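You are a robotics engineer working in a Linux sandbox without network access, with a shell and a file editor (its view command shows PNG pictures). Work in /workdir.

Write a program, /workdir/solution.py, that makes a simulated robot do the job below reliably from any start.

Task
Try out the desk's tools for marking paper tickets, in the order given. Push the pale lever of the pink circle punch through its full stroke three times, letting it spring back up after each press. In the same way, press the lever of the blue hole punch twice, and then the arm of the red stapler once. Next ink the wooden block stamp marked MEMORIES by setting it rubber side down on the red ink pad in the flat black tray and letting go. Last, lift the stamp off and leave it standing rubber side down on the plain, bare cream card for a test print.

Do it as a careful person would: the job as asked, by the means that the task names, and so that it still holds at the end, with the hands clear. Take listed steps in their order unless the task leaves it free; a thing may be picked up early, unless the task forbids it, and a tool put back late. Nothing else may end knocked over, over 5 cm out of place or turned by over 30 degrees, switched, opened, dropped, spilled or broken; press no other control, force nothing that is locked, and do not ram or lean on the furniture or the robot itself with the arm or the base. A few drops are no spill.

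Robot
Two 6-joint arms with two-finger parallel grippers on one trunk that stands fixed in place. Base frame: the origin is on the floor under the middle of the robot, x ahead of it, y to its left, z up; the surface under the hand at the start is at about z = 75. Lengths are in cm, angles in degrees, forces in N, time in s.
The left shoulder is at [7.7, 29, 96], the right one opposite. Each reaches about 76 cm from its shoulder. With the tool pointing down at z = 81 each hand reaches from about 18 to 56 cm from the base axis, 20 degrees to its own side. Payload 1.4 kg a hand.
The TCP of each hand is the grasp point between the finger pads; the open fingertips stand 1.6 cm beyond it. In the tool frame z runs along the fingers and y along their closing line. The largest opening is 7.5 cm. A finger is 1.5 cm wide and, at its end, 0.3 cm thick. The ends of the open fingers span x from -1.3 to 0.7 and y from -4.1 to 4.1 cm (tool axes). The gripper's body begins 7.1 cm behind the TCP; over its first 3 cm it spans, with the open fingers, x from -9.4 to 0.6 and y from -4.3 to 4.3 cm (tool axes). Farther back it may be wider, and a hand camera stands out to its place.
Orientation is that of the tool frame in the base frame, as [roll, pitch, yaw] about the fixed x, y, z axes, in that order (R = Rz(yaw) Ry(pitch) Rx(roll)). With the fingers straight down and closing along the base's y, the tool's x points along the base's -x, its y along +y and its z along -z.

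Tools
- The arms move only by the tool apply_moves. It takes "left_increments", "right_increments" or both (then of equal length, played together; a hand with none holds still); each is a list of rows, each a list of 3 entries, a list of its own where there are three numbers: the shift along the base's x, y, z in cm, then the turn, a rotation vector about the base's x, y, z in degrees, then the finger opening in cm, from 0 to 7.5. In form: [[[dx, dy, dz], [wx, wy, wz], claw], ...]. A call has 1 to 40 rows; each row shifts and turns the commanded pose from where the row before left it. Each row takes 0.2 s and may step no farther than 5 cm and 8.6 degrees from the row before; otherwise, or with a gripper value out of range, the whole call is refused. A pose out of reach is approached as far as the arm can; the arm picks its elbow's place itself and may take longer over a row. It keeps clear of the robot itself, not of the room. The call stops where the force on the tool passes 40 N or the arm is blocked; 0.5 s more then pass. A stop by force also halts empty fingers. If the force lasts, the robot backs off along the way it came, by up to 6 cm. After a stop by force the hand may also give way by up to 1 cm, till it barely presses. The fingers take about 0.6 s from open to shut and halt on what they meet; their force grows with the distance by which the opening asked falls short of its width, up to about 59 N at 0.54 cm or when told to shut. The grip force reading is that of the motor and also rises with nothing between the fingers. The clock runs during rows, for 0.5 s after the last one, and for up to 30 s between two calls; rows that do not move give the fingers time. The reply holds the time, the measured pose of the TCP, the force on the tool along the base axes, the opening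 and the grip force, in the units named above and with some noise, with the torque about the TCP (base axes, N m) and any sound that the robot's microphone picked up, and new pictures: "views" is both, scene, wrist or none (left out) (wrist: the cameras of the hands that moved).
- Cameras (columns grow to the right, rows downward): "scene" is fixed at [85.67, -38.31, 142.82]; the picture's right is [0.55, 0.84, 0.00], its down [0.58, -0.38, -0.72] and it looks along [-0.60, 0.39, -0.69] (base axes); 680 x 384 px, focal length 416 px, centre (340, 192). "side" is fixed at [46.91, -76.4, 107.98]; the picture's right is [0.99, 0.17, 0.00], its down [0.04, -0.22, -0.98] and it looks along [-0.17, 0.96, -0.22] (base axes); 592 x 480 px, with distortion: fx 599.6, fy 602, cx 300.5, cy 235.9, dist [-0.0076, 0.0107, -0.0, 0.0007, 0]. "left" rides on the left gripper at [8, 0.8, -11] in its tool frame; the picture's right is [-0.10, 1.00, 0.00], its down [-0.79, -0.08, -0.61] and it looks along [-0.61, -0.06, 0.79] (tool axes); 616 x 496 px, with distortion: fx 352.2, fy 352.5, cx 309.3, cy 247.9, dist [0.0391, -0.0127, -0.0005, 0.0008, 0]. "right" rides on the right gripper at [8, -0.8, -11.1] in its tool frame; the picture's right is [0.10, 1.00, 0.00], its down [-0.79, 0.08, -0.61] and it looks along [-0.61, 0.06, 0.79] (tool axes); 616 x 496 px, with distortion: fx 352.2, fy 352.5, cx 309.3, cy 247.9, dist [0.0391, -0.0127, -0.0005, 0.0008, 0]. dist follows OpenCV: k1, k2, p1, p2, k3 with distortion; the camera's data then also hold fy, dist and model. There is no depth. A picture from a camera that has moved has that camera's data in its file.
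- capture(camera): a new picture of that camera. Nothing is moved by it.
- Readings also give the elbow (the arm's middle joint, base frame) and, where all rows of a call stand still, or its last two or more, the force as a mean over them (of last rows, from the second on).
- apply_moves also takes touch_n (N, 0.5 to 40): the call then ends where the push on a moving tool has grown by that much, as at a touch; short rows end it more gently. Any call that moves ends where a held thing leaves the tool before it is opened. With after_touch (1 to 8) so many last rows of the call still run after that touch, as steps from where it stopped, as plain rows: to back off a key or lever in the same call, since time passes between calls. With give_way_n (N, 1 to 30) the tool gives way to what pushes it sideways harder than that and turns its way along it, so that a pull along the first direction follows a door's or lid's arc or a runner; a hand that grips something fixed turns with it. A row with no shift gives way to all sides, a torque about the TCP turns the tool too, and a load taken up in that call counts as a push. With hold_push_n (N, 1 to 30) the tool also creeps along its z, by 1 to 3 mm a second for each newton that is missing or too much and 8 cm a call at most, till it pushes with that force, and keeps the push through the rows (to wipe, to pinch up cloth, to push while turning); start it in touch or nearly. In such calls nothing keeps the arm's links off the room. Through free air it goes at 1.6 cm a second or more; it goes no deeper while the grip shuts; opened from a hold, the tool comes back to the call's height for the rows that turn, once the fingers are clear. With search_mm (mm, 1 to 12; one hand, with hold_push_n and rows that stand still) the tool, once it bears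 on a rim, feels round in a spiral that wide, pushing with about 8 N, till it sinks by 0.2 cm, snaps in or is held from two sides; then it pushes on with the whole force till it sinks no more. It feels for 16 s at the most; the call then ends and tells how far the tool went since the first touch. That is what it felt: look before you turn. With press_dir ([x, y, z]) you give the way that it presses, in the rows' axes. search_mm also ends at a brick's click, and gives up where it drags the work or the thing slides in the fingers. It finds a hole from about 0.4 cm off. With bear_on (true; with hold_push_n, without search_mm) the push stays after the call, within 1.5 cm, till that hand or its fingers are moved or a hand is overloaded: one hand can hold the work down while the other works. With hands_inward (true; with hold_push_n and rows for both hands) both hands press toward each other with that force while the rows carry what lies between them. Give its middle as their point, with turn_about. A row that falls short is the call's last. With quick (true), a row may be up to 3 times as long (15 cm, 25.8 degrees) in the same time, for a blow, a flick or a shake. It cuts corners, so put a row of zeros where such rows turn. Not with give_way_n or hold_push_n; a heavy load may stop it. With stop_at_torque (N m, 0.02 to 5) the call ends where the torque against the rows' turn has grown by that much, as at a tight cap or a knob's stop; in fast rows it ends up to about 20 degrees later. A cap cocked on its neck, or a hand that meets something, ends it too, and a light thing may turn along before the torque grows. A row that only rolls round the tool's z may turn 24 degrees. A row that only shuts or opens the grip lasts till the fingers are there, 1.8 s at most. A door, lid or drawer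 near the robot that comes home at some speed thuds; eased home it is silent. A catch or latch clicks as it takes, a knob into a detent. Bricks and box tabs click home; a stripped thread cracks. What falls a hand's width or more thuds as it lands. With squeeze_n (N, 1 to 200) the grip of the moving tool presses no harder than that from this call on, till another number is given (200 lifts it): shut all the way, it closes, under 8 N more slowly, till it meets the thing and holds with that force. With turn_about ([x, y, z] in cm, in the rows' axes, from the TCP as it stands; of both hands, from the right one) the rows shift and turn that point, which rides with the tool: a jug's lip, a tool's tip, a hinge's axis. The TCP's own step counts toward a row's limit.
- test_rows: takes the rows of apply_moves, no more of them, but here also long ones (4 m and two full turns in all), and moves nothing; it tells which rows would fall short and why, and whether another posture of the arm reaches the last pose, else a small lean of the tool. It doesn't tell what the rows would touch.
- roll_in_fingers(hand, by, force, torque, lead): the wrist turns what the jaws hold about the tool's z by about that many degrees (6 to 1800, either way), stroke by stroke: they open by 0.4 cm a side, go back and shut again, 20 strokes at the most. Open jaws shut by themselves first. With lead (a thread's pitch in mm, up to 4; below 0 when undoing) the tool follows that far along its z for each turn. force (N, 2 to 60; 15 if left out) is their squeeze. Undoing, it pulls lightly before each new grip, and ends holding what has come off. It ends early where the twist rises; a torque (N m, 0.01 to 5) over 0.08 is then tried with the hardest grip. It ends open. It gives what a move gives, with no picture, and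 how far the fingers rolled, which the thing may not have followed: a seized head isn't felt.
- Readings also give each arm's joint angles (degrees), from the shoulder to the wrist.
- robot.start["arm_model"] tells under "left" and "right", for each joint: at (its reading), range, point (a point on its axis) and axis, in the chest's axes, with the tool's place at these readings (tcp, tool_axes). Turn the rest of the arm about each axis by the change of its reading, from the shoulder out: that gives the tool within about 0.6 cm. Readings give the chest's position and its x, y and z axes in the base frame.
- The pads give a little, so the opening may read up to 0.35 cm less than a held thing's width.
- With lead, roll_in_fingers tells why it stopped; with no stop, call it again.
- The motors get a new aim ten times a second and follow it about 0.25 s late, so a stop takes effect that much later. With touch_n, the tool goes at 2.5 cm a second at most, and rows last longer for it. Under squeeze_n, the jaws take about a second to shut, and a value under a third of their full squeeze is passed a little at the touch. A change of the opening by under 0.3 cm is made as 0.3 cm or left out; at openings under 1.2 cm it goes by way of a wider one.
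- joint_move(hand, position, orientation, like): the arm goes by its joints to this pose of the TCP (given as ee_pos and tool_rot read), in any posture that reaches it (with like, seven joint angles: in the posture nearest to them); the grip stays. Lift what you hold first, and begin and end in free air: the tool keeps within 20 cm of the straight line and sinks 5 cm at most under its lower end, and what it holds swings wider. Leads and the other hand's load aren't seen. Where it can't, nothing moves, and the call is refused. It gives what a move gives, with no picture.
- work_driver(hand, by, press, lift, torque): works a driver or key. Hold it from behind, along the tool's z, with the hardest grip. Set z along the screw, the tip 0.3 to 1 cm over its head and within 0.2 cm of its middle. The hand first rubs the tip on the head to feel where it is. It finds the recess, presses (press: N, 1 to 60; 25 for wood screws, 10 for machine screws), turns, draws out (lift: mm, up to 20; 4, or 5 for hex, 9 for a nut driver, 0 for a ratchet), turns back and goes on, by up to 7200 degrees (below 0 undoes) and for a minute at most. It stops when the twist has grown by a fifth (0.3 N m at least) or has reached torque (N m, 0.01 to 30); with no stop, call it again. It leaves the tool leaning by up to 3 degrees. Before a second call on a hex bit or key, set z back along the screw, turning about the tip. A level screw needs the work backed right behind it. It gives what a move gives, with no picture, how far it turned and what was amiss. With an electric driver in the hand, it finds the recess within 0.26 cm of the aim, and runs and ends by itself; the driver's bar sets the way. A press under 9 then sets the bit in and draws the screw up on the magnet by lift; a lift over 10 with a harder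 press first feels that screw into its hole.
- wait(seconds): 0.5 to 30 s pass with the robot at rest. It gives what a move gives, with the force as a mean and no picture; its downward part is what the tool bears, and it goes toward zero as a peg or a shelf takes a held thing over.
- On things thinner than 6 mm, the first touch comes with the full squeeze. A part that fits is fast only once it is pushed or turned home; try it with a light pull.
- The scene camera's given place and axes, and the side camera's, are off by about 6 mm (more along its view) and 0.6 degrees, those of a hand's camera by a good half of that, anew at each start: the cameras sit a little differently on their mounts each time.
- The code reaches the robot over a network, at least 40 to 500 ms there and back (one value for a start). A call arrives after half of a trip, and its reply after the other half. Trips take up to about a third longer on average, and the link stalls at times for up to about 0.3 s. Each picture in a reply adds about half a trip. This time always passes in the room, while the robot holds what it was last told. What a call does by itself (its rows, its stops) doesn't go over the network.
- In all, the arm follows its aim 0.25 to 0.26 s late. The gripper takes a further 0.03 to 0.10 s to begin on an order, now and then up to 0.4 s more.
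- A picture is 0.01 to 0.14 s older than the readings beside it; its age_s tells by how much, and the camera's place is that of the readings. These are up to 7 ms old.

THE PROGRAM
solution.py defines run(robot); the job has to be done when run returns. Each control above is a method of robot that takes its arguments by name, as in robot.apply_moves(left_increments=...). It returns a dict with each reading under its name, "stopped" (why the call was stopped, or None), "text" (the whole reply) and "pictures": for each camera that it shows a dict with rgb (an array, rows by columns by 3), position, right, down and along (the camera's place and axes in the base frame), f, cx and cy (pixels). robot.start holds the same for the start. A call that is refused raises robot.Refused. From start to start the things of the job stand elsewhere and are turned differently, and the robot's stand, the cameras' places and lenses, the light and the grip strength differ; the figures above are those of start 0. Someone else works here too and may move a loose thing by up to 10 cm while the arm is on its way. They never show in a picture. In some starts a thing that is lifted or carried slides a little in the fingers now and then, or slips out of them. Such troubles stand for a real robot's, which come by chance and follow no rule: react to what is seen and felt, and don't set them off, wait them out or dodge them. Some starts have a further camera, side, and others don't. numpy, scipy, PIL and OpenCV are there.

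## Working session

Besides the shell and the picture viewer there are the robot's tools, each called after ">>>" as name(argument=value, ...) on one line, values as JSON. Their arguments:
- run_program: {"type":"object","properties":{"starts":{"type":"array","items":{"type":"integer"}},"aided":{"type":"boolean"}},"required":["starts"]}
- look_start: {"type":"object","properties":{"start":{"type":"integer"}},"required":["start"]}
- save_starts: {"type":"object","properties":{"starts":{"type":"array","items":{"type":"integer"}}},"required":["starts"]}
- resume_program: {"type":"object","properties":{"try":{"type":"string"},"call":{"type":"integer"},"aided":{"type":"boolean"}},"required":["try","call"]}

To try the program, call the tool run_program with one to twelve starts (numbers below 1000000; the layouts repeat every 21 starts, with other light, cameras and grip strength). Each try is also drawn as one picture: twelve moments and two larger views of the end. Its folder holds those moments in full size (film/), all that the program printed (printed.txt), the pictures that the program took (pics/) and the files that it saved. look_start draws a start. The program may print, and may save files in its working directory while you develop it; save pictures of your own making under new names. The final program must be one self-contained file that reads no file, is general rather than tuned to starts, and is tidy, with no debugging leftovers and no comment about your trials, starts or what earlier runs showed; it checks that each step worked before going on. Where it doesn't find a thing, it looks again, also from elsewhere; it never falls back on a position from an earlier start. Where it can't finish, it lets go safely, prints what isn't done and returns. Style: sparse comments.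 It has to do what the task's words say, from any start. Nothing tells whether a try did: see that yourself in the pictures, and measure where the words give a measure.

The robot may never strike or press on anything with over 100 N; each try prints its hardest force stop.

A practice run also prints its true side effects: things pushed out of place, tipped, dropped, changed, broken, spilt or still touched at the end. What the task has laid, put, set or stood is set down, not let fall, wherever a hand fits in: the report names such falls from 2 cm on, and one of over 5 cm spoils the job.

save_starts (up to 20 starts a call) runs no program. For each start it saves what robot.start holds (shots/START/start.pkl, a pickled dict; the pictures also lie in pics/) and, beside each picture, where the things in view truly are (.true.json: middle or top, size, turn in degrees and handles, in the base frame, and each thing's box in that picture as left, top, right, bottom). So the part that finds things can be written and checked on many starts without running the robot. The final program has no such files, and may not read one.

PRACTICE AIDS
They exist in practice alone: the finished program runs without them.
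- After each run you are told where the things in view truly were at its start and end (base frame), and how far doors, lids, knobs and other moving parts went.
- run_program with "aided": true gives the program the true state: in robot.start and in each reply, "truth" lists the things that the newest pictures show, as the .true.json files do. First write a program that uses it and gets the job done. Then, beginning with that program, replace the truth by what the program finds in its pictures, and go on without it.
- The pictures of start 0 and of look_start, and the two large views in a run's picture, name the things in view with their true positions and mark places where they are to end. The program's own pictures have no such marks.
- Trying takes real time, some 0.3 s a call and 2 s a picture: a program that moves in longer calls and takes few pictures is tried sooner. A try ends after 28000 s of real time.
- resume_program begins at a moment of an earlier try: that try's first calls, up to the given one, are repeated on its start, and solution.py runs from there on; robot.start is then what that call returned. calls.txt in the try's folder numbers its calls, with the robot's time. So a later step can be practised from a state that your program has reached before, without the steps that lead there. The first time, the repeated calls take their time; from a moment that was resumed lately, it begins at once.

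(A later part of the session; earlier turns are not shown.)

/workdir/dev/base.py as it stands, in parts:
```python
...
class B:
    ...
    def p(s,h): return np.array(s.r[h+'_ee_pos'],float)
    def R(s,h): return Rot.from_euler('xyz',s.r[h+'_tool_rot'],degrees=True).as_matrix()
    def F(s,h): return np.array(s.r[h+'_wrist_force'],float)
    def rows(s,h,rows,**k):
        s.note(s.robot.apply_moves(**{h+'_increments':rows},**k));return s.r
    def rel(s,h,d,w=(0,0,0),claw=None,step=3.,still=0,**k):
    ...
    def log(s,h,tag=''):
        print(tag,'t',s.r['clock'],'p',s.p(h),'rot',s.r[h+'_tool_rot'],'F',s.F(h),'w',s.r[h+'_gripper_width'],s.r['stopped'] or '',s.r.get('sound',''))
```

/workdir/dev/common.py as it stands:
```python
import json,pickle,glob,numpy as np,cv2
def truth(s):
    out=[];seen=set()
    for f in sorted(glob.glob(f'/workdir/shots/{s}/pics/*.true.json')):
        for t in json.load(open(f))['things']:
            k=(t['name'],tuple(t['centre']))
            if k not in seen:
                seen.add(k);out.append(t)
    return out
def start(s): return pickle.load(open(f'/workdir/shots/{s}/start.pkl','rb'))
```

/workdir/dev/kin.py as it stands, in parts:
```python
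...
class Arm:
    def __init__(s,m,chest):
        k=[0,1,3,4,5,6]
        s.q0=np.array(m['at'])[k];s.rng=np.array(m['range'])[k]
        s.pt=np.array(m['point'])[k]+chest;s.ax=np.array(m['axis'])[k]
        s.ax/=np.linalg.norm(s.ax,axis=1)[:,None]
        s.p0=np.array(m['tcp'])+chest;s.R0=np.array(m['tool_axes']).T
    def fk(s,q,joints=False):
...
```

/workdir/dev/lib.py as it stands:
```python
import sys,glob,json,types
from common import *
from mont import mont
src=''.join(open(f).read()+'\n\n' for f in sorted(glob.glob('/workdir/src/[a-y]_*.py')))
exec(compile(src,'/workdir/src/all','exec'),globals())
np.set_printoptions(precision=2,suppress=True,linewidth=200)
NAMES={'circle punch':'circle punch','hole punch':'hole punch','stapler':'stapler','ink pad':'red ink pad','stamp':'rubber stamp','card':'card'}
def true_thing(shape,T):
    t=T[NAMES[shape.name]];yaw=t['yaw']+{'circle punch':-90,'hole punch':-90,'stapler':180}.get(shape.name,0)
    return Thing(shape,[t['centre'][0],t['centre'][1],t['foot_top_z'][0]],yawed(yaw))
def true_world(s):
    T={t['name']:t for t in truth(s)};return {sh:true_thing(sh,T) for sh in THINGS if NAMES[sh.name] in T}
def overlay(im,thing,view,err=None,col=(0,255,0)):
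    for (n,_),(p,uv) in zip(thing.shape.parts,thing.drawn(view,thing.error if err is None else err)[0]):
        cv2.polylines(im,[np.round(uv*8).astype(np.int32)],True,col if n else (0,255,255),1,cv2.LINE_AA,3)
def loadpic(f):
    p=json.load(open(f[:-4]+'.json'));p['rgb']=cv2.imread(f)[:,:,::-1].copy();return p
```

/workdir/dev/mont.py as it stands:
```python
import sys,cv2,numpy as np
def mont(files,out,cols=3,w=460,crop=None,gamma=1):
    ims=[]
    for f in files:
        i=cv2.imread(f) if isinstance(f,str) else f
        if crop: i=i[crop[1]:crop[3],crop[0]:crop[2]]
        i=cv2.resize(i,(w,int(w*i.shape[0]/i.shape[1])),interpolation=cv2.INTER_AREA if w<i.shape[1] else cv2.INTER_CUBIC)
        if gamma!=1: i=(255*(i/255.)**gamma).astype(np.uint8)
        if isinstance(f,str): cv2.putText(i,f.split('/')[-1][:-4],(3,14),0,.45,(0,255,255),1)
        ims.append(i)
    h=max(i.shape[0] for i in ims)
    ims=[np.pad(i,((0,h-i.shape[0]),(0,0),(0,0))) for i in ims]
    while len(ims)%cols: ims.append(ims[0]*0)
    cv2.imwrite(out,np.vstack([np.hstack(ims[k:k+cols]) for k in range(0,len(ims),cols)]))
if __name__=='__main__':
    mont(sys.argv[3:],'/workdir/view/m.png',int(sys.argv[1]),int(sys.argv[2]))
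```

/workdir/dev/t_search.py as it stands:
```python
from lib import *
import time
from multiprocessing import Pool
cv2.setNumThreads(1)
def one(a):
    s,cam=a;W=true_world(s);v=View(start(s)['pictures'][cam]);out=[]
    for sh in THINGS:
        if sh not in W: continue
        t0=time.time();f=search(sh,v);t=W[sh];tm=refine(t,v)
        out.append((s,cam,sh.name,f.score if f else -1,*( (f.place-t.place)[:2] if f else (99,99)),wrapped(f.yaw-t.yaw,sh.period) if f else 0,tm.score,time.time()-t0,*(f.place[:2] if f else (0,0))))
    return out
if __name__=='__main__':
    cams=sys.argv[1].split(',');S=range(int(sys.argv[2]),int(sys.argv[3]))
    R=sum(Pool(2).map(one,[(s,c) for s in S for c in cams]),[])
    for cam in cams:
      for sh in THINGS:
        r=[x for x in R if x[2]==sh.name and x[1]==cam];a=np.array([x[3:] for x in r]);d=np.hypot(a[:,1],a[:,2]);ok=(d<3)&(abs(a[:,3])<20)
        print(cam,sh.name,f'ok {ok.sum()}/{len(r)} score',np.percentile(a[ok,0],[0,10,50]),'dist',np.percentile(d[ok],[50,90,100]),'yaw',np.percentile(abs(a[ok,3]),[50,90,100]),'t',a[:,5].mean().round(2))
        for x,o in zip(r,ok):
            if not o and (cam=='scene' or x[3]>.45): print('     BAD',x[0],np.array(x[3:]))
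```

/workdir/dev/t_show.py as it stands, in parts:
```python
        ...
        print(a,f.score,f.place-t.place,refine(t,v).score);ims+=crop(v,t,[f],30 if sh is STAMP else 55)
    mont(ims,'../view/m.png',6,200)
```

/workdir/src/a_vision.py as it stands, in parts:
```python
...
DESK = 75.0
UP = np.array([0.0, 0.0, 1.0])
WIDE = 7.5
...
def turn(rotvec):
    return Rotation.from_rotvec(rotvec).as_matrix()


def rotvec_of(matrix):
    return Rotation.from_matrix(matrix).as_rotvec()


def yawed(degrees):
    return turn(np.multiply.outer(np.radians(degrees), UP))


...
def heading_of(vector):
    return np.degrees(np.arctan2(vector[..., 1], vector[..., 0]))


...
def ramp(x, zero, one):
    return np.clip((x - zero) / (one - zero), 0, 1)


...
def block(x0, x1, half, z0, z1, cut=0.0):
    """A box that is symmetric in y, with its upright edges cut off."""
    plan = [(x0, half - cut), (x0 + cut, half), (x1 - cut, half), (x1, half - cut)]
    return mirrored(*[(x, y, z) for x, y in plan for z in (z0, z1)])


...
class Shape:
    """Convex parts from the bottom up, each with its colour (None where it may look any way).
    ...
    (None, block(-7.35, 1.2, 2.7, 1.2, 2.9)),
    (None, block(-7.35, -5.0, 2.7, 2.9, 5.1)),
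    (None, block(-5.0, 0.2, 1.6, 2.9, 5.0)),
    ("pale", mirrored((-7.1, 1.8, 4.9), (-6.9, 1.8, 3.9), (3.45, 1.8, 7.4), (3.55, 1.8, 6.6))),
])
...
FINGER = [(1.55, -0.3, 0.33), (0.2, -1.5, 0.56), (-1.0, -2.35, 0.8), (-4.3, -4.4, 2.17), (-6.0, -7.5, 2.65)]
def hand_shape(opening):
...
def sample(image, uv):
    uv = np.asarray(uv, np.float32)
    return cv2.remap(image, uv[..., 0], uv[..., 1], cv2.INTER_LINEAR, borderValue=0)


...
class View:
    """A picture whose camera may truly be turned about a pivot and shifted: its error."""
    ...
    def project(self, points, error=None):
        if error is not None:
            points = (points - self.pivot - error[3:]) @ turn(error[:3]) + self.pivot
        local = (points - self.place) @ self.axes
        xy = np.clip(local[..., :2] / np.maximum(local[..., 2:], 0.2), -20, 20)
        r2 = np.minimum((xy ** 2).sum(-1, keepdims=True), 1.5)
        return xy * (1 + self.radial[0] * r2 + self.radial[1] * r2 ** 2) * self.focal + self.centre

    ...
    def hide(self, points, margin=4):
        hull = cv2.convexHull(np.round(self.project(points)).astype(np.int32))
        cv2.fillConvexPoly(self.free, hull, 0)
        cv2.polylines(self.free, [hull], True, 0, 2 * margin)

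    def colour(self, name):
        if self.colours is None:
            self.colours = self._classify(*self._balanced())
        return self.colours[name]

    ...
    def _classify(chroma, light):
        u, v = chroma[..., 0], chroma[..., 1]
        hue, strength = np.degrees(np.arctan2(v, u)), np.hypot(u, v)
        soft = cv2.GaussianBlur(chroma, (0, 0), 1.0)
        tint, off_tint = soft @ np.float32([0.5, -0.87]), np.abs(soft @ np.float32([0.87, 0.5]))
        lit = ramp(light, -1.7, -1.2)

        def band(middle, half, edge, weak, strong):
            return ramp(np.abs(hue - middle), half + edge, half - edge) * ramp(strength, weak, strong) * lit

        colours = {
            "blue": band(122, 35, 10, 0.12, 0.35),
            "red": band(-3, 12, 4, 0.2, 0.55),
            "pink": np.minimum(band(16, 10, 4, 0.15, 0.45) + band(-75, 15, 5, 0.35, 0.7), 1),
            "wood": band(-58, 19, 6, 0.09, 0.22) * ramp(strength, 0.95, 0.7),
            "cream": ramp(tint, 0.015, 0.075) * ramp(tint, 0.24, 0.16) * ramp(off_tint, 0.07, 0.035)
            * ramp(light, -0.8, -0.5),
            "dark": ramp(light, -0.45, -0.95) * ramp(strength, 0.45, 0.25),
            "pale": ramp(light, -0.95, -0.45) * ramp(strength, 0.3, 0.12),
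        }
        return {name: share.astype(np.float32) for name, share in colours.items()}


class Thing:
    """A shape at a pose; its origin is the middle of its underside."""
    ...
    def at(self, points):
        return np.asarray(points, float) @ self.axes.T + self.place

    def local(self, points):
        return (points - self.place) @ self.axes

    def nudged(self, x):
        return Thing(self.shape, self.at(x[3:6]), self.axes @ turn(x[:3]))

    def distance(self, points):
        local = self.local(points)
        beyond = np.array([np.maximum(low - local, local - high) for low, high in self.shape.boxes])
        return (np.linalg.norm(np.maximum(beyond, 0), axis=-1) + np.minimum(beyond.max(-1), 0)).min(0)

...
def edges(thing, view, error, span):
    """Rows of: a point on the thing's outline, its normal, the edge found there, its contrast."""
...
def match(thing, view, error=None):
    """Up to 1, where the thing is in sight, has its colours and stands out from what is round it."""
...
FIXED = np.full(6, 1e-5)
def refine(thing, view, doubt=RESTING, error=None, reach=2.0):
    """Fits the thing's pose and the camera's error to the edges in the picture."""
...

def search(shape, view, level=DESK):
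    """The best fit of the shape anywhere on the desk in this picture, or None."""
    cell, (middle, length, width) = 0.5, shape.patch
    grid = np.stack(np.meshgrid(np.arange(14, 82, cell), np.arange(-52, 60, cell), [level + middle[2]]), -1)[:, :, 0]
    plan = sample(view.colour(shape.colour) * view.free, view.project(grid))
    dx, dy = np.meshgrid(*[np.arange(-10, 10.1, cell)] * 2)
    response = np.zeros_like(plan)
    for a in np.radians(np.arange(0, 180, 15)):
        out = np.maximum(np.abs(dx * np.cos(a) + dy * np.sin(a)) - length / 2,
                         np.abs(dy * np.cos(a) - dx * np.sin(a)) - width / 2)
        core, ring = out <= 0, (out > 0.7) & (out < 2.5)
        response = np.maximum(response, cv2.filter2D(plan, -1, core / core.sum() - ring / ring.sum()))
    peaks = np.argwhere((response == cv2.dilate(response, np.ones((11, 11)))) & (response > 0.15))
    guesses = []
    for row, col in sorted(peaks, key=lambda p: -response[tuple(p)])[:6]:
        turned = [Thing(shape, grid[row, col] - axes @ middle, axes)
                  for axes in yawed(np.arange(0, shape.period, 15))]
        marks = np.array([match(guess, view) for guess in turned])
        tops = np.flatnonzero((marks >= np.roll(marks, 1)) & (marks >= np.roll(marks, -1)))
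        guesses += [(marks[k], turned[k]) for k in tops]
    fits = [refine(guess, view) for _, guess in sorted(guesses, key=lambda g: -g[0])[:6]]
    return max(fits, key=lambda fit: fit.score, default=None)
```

View /workdir/view/m.png

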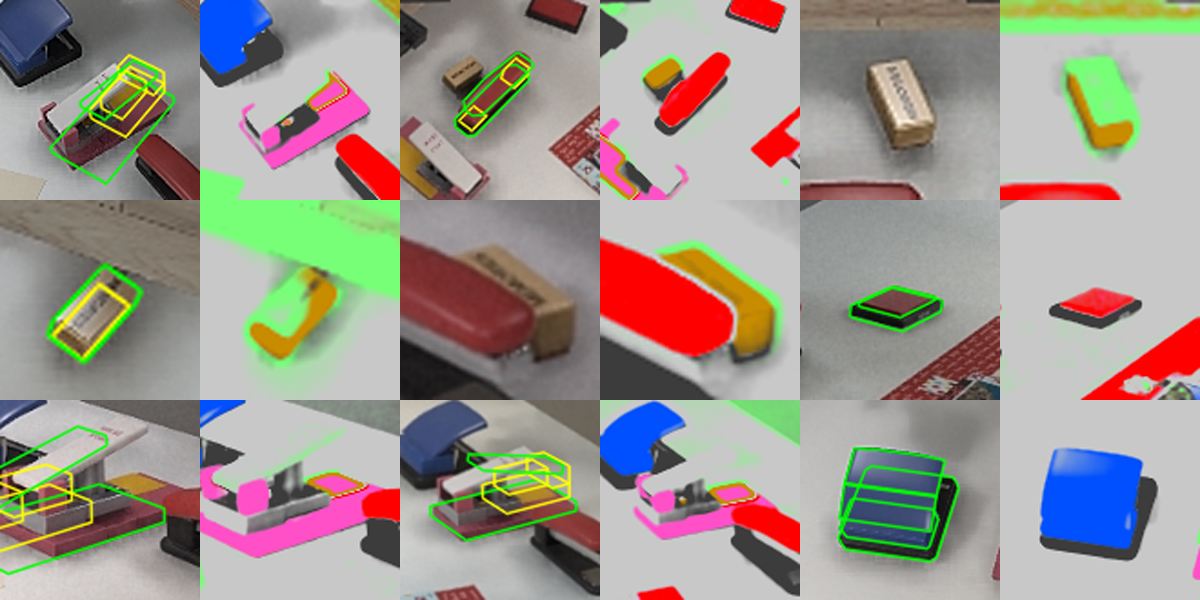

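```bash
cd /workdir/src; python3 - <<'E'
s=open('a_vision.py').read()
i=s.index('def search(')
s=s[:i]+'''def climb(thing, view):
    """Shifts and turns a rough guess in steps for as long as it matches better."""
    thing.score = match(thing, view)
    steps = np.diag([0, 0, 0.15, 1.2, 1.2, 0])[2:5]
    for size in (1, 1, 1, 0.5, 0.5):
        for step in np.vstack([steps, -steps]) * size:
            other = thing.nudged(step)
            other.score = match(other, view)
            thing = max(thing, other, key=lambda t: t.score)
    return thing


def desk_top(view, grid):
    """Which cells of a plan lie within the outline of the white desk."""
    white = sample(view.colour("white") * view.free, view.project(grid * [1, 1, 0] + DESK * UP)) > 0.5
    white = cv2.morphologyEx(white.astype(np.uint8), cv2.MORPH_OPEN, np.ones((7, 7)))
    if white.any():
        cv2.fillConvexPoly(white, cv2.convexHull(cv2.findNonZero(white)), 1)
    return white > 0


def search(shape, view, level=DESK):
    """The best fit of the shape anywhere on the desk in this picture, or None."""
    cell, (middle, length, width) = 0.5, shape.patch
    x, y = np.meshgrid(np.arange(14, 82, cell), np.arange(-52, 60, cell))
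    grid = np.dstack([x, y, np.full_like(x, level + middle[2])])
    plan = sample(view.colour(shape.colour) * view.free, view.project(grid))
    dx, dy = np.meshgrid(*[np.arange(-10, 10.1, cell)] * 2)
    response = np.zeros_like(plan)
    for a in np.radians(np.arange(0, 180, 15)):
        out = np.maximum(np.abs(dx * np.cos(a) + dy * np.sin(a)) - length / 2,
                         np.abs(dy * np.cos(a) - dx * np.sin(a)) - width / 2)
        core, ring = out <= 0, (out > 0.7) & (out < 2.5)
        response = np.maximum(response, cv2.filter2D(plan, -1, core / core.sum() - ring / ring.sum()))
    peaks = (response == cv2.dilate(response, np.ones((11, 11)))) & (response > 0.15) & desk_top(view, grid)
    guesses = []
    for peak in grid[peaks][np.argsort(-response[peaks])[:6]]:
        turned = [Thing(shape, peak - axes @ middle, axes) for axes in yawed(np.arange(0, shape.period, 15))]
        marks = np.array([match(guess, view) for guess in turned])
        tops = (marks >= np.roll(marks, 1)) & (marks >= np.roll(marks, -1))
        guesses += [(marks[k], turned[k]) for k in np.flatnonzero(tops)]
    climbed = [climb(guess, view) for _, guess in sorted(guesses, key=lambda g: -g[0])[:8]]
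    fits = [refine(guess, view) for guess in sorted(climbed, key=lambda t: -t.score)[:3]]
    return best_of(fits + [refine(fit.reversed(), view) for fit in fits[:1] if shape.period == 360])


def best_of(fits):
    return max((fit for fit in fits if fit), key=lambda fit: fit.score, default=None)
'''
s=s.replace('''    def distance(self, points):''','''    def reversed(self):
        return Thing(self.shape, self.place, self.axes @ yawed(180))

    def distance(self, points):''')
s=s.replace('''            "pale": ramp(light, -0.95, -0.45) * ramp(strength, 0.3, 0.12),
''','''            "pale": ramp(light, -0.95, -0.45) * ramp(strength, 0.3, 0.12),
            "white": ramp(light, -0.8, -0.5) * ramp(np.hypot(tint, off_tint), 0.08, 0.05),
''')
s=s.replace('''    (None, block(-7.35, -5.0, 2.7, 2.9, 5.1)),
    (None, block(-5.0, 0.2, 1.6, 2.9, 5.0)),
''','''    (None, block(-5.3, 0.2, 1.6, 2.9, 5.0)),
    ("pink", block(-7.3, -5.3, 2.65, 3.0, 5.0)),
''')
open('a_vision.py','w').write(s)
E
cat > b_arm.py <<'E'
# The arms

BEAM = Thing(Shape("beam", None, None, [(None, block(-16, 16.5, 44, 79.5, 85.8))]), np.zeros(3), np.eye(3))


class Arm:
    """One arm. Poses are true ones, as far as the hand's camera has shown the readings' error."""

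    def __init__(self, robot, side):
        self.robot, self.side, self.state = robot, side, robot.start
        self.opening = WIDE
        self.off_place, self.off_axes = np.zeros(3), np.eye(3)
        self.held = None
        self._read_model(robot.start["arm_model"][side], np.array(robot.start["chest position"]))
        self._find_mount()

    def _read_model(self, model, chest):
        used = [k for k, (low, high) in enumerate(model["range"]) if high > low]
        self.rest, self.range = np.array(model["at"])[used], np.array(model["range"])[used]
        self.points, self.pins = np.array(model["point"])[used] + chest, np.array(model["axis"])[used]
        self.rest_pose = np.array(model["tcp"]) + chest, np.array(model["tool_axes"]).T
        base, shoulder, elbow, wrist, fifth, last = self.points
        centre = last + self.pins[5] * ((fifth - last) @ self.pins[5])
        self.centre = (centre - self.rest_pose[0]) @ self.rest_pose[1]
        self.links = np.linalg.norm([(shoulder - base) * [1, 1, 0], elbow - shoulder, wrist - elbow, centre - wrist],
                                    axis=1)
        out, across, _ = yawed(self.bearing(centre)).T
        self.senses = np.sign((self.pins * [UP, across, across, across, out, -self.rest_pose[1][:, 2]]).sum(1))
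        self.zero = self.rest - self.senses * self._angles(*self.rest_pose)[0]

    def _find_mount(self):
        """Finds how the camera truly sits on the hand, from the fingers in its picture."""
        picture = self.state["pictures"].get(self.side) or self.capture()
        hand = Thing(hand_shape(self.width), *self.read_pose)
        view = View(picture, doubt=(0.006, 0.3))
        error = refine(hand, view, FIXED, reach=0.8).error
        self.mount = hand.local(view.place + error[3:]), hand.axes.T @ turn(error[:3]) @ view.axes
        lens, looks = self.mount[0], self.mount[1][:, 2]
        stalk = np.linspace(lens - 1.4 * looks, [-1.0, 0.0, -12.6], 6)
        self.camera_balls = np.c_[stalk, [1.7] + [0.8] * 5]

    # Kinematics

    def bearing(self, place):
        return heading_of(place - self.points[0])

    def _angles(self, place, axes):
        offset, upper, fore, hand = self.links
        centre = place + axes @ self.centre
        bearing = self.bearing(centre)
        plane = yawed(bearing)
        tool = np.swapaxes(plane, -1, -2) @ axes
        pitch = np.arctan2(tool[..., 0, 2], -tool[..., 2, 2])
        out = np.linalg.norm((centre - self.points[0])[..., :2], axis=-1) - offset - hand * np.sin(pitch)
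        up = centre[..., 2] + hand * np.cos(pitch) - self.points[1, 2]
        span = np.hypot(out, up)
        bend = np.arccos(np.clip((span ** 2 - upper ** 2 - fore ** 2) / (2 * upper * fore), -1, 1))
        shoulder = np.arctan2(out, up) - np.arctan2(fore * np.sin(bend), upper + fore * np.cos(bend))
        pin = tool[..., 0, :] * np.cos(pitch)[..., None] + tool[..., 2, :] * np.sin(pitch)[..., None]
        angles = [np.radians(bearing), shoulder, bend, np.pi - pitch - shoulder - bend,
                  np.arcsin(np.clip(tool[..., 1, 2], -1, 1)), np.arctan2(-pin[..., 1], -pin[..., 0])]
        return np.degrees(np.stack(angles, -1)), upper + fore - span

    def joints(self, place, axes):
        """The joint angles for true poses, and how much reach is left there."""
        angles, spare = self._angles(place - self.off_place, self.off_axes.T @ axes)
        return self.zero + self.senses * angles, spare

    def leeway(self, place, axes):
        """Reach left at true poses; 6 degrees to a joint's limit count as 1 cm."""
        angles, spare = self.joints(place, axes)
        return np.minimum(spare, np.minimum(angles - self.range[:, 0], self.range[:, 1] - angles).min(-1) / 6)

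    def pose_at(self, angles):
        place, axes = self.rest_pose
        for point, pin, change in zip(self.points[::-1], self.pins[::-1], np.radians(angles - self.rest)[::-1]):
            rotation = turn(pin * change)
            place, axes = point + rotation @ (place - point), rotation @ axes
        return place + self.off_place, self.off_axes @ axes

    def clearance(self, places, axes, things, opening):
        """The least gap that hand and camera leave to the things, the desk and the robot's beam."""
        fingers = [(x, side * (opening + thick) / 2, z, thick / 2 + 0.1) for side in (-1, 1)
                   for z, far, thick in FINGER + [(-2.6, -3.3, 1.45)] for x in np.linspace(far, 0.4, 3)]
        body = [(x, y, -8.0, 1.2) for x in (-8.3, -4.3, -0.3) for y in (-3.6, 0, 3.6)]
        motor = [(-4.3, 0, -12.0, 3.2), (-4.3, 0, -17.0, 3.2), (-10.0, 0, -16.5, 3.2)]
        balls = np.vstack([fingers, body, motor, self.camera_balls])
        centres = places[:, None] + balls[:, :3] @ np.swapaxes(axes, 1, 2)
        gaps = np.where(balls[:, 2] < -5, centres[..., 2] - DESK - 0.3, np.inf)
        for thing in [BEAM, *things]:
            gaps = np.minimum(gaps, thing.distance(centres))
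        return (gaps - balls[:, 3]).min(1)

    # Readings

    @property
    def read_pose(self):
        axes = Rotation.from_euler("xyz", self.state[self.side + "_tool_rot"], degrees=True).as_matrix()
        return np.array(self.state[self.side + "_ee_pos"], float), axes

    @property
    def place(self):
        return self.read_pose[0] + self.off_place

    @property
    def axes(self):
        return self.off_axes @ self.read_pose[1]

    @property
    def width(self):
        return self.state[self.side + "_gripper_width"]

    @property
    def push(self):
        """How hard the tool bears down."""
        return self.state.get(self.side + "_mean force", self.state[self.side + "_wrist_force"])[2]

    def capture(self):
        self.state = self.robot.capture(camera=self.side)
        return self.state["pictures"][self.side]

    def view(self):
        """A new picture from the hand, with the fingers blanked out."""
        picture = self.capture()
        hand = Thing(hand_shape(self.width), self.place, self.axes)
        view = View(picture, (hand.at(self.mount[0]), hand.axes @ self.mount[1]), hand.place, (0.05, 0.7))
        for _, points in hand.shape.parts:
            view.hide(hand.at(points))
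        return view

    def believe(self, place, axes):
        read_place, read_axes = self.read_pose
        self.off_place, self.off_axes = place - read_place, axes @ read_axes.T

    # Moves

    def play(self, steps, rest=0):
        """Runs steps of shift and turn, then rests; tells whether nothing stopped them."""
        rows = [[list(map(float, step[:3])), list(map(float, step[3:])), float(self.opening)]
                for step in list(steps) + [np.zeros(6)] * rest]
        for first in range(0, len(rows), 40):
            self.state = self.robot.apply_moves(**{self.side + "_increments": rows[first:first + 40]})
            if self.state["stopped"]:
                return False
        return True

    def step_between(self, start, end):
        return np.r_[end[0] - start[0], np.degrees(self.off_axes.T @ rotvec_of(end[1] @ start[1].T))]

    def shift(self, by, turned=(0, 0, 0), pace=1.5, rest=0):
        count = int(max(np.linalg.norm(by) / pace, np.linalg.norm(turned) / 5)) + 1
        return self.play([np.r_[by, turned] / count] * count, rest)

    def steer(self, place, axes, within=0.25, tries=3, pace=1.5):
        """Goes straight to a pose and makes up for what the soft joints fall short of it."""
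        for attempt in range(tries):
            step = self.step_between((self.place, self.axes), (place, axes))
            if np.linalg.norm(step[:3]) < within and np.linalg.norm(step[3:]) < 6 * within:
                break
            if not self.shift(step[:3], step[3:], pace, rest=1):
                return False
        return np.linalg.norm(place - self.place) < max(1.0, 2 * within)

    def way_to(self, place, axes):
        """Poses along the joints' shortest way there."""
        start, end = self.joints(self.place, self.axes)[0], self.joints(place, axes)[0]
        count = int(np.abs(end - start).max() / 3) + 1
        return [self.pose_at(angles) for angles in np.linspace(start, end, count + 1)]

    def follow(self, poses):
        return self.play([self.step_between(a, b) for a, b in zip(poses, poses[1:])])

    def set_fingers(self, opening):
        self.opening = opening
        self.play([], rest=4)
E
cd ../dev; cat > t_arm.py <<'E'
from lib import *
class Fake:
    def __init__(s,k): s.start=start(k)
if __name__=='__main__':
    for side in ('left','right'):
        M=[];ims=[]
        for s in range(40):
            a=Arm(Fake(s),side);p=a.state['pictures'][side];hand=Thing(hand_shape(a.width),*a.read_pose);v=View(p,doubt=(.006,.3))
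            f=refine(hand,v,FIXED,reach=.8);e=edges(hand,v,f.error,4);r=((v.project(hand.at(e[:,:3]),f.error)-e[:,5:7])*e[:,3:5]).sum(1)
            M.append(np.r_[a.mount[0],np.degrees(f.error[:3]),len(e),np.median(abs(r))])
            if s in (0,3,7):
                im=v.rgb[:,:,::-1].copy();overlay(im,f,v);ims.append(im[170:400,60:560])
        M=np.array(M);print(side,M.mean(0),M.std(0),M.min(0),M.max(0),sep='\n')
        print(a.links,a.centre,a.senses,a.zero)
        rng=np.random.default_rng(0);err=[]
        for k in range(200):
            q=a.rest+rng.uniform(-1,1,6)*[40,20,40,10,50,60];err.append(abs(a.joints(*a.pose_at(q))[0]-q).max())
        print('ik err',max(err))
    mont(ims,'../view/m.png',3,450)
E
python3 t_arm.py;  OMP_NUM_THREADS=1 OPENBLAS_NUM_THREADS=1 python3 t_search.py scene,side 0 40
```

```text
left
[  8.06   0.82 -11.08  -0.07  -0.04   0.03 178.95   0.33]
[0.27 0.21 0.25 0.13 0.06 0.1  6.63 0.07]
[  7.53   0.29 -11.65  -0.27  -0.13  -0.24 166.     0.19]
[  8.89   1.23 -10.55   0.21   0.12   0.21 190.     0.51]
[ 2.   26.4  25.23  7.4 ] [ -4.4    0.   -16.63] [-1.  1.  1.  1.  1.  1.] [ -0.01   0.03  13.74 -13.76  90.    -0.  ]
ik err 0.02970697751879925
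right
[  8.1   -0.79 -11.16   0.03  -0.08   0.01 169.7    0.38]
[0.27 0.17 0.27 0.12 0.08 0.1  9.37 0.1 ]
[  7.39  -1.08 -11.78  -0.2   -0.26  -0.21 144.     0.2 ]
[  8.73  -0.41 -10.66   0.33   0.09   0.22 185.     0.73]
[ 2.   26.4  25.22  7.4 ] [ -4.4    0.01 -16.62] [ 1.  1.  1.  1. -1. -1.] [ -0.    -0.01  13.76 -13.74  89.99  -0.01]
ik err 0.01633985372922475
scene circle punch ok 40/40 score [0.7  0.77 0.83] dist [0.9  1.75 2.39] yaw [0.73 2.65 4.42] t 0.44
scene hole punch ok 39/40 score [0.37 0.87 0.91] dist [0.91 1.73 2.36] yaw [0.36 0.99 1.39] t 0.42
     BAD 32 [ 0.41 27.24 47.85 84.93  0.94  0.37 66.24 25.85]
scene stapler ok 39/40 score [0.75 0.81 0.87] dist [1.04 1.82 2.49] yaw [0.54 1.1  1.95] t 0.37
     BAD 33 [   0.81   -1.56    0.39 -178.74    0.78    0.4    35.44   15.39]
scene ink pad ok 40/40 score [0.58 0.71 0.76] dist [1.13 2.14 2.59] yaw [0.56 1.74 2.78] t 0.27
scene stamp ok 40/40 score [0.49 0.66 0.85] dist [1.16 2.43 2.95] yaw [0.97 2.42 5.62] t 0.24
scene card ok 40/40 score [0.86 0.9  0.94] dist [1.02 1.55 2.19] yaw [0.52 0.99 1.26] t 0.2
side circle punch ok 39/40 score [0.48 0.7  0.8 ] dist [0.89 1.73 2.54] yaw [ 0.45  4.72 19.81] t 0.46
side hole punch ok 40/40 score [0.62 0.72 0.91] dist [0.87 1.54 2.69] yaw [0.47 1.47 1.8 ] t 0.42
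side stapler ok 38/40 score [0.61 0.75 0.85] dist [0.82 1.85 2.24] yaw [0.51 0.98 1.6 ] t 0.4
     BAD 0 [ 0.51  0.05 -3.26  0.69  0.51  0.59 42.05  6.74]
     BAD 15 [ 0.76 -1.05  2.85  0.62  0.76  0.47 45.95  7.85]
side ink pad ok 39/40 score [0.46 0.63 0.83] dist [0.69 1.74 2.89] yaw [0.57 2.92 4.31] t 0.28
side stamp ok 38/40 score [0.63 0.87 0.92] dist [0.86 2.31 2.71] yaw [0.95 2.7  6.03] t 0.23
     BAD 15 [ 0.91 -1.26  3.61 -0.56  0.9   0.32 35.14 36.91]
side card ok 40/40 score [0.74 0.86 0.94] dist [0.81 1.46 2.47] yaw [0.33 0.83 0.95] t 0.17
```

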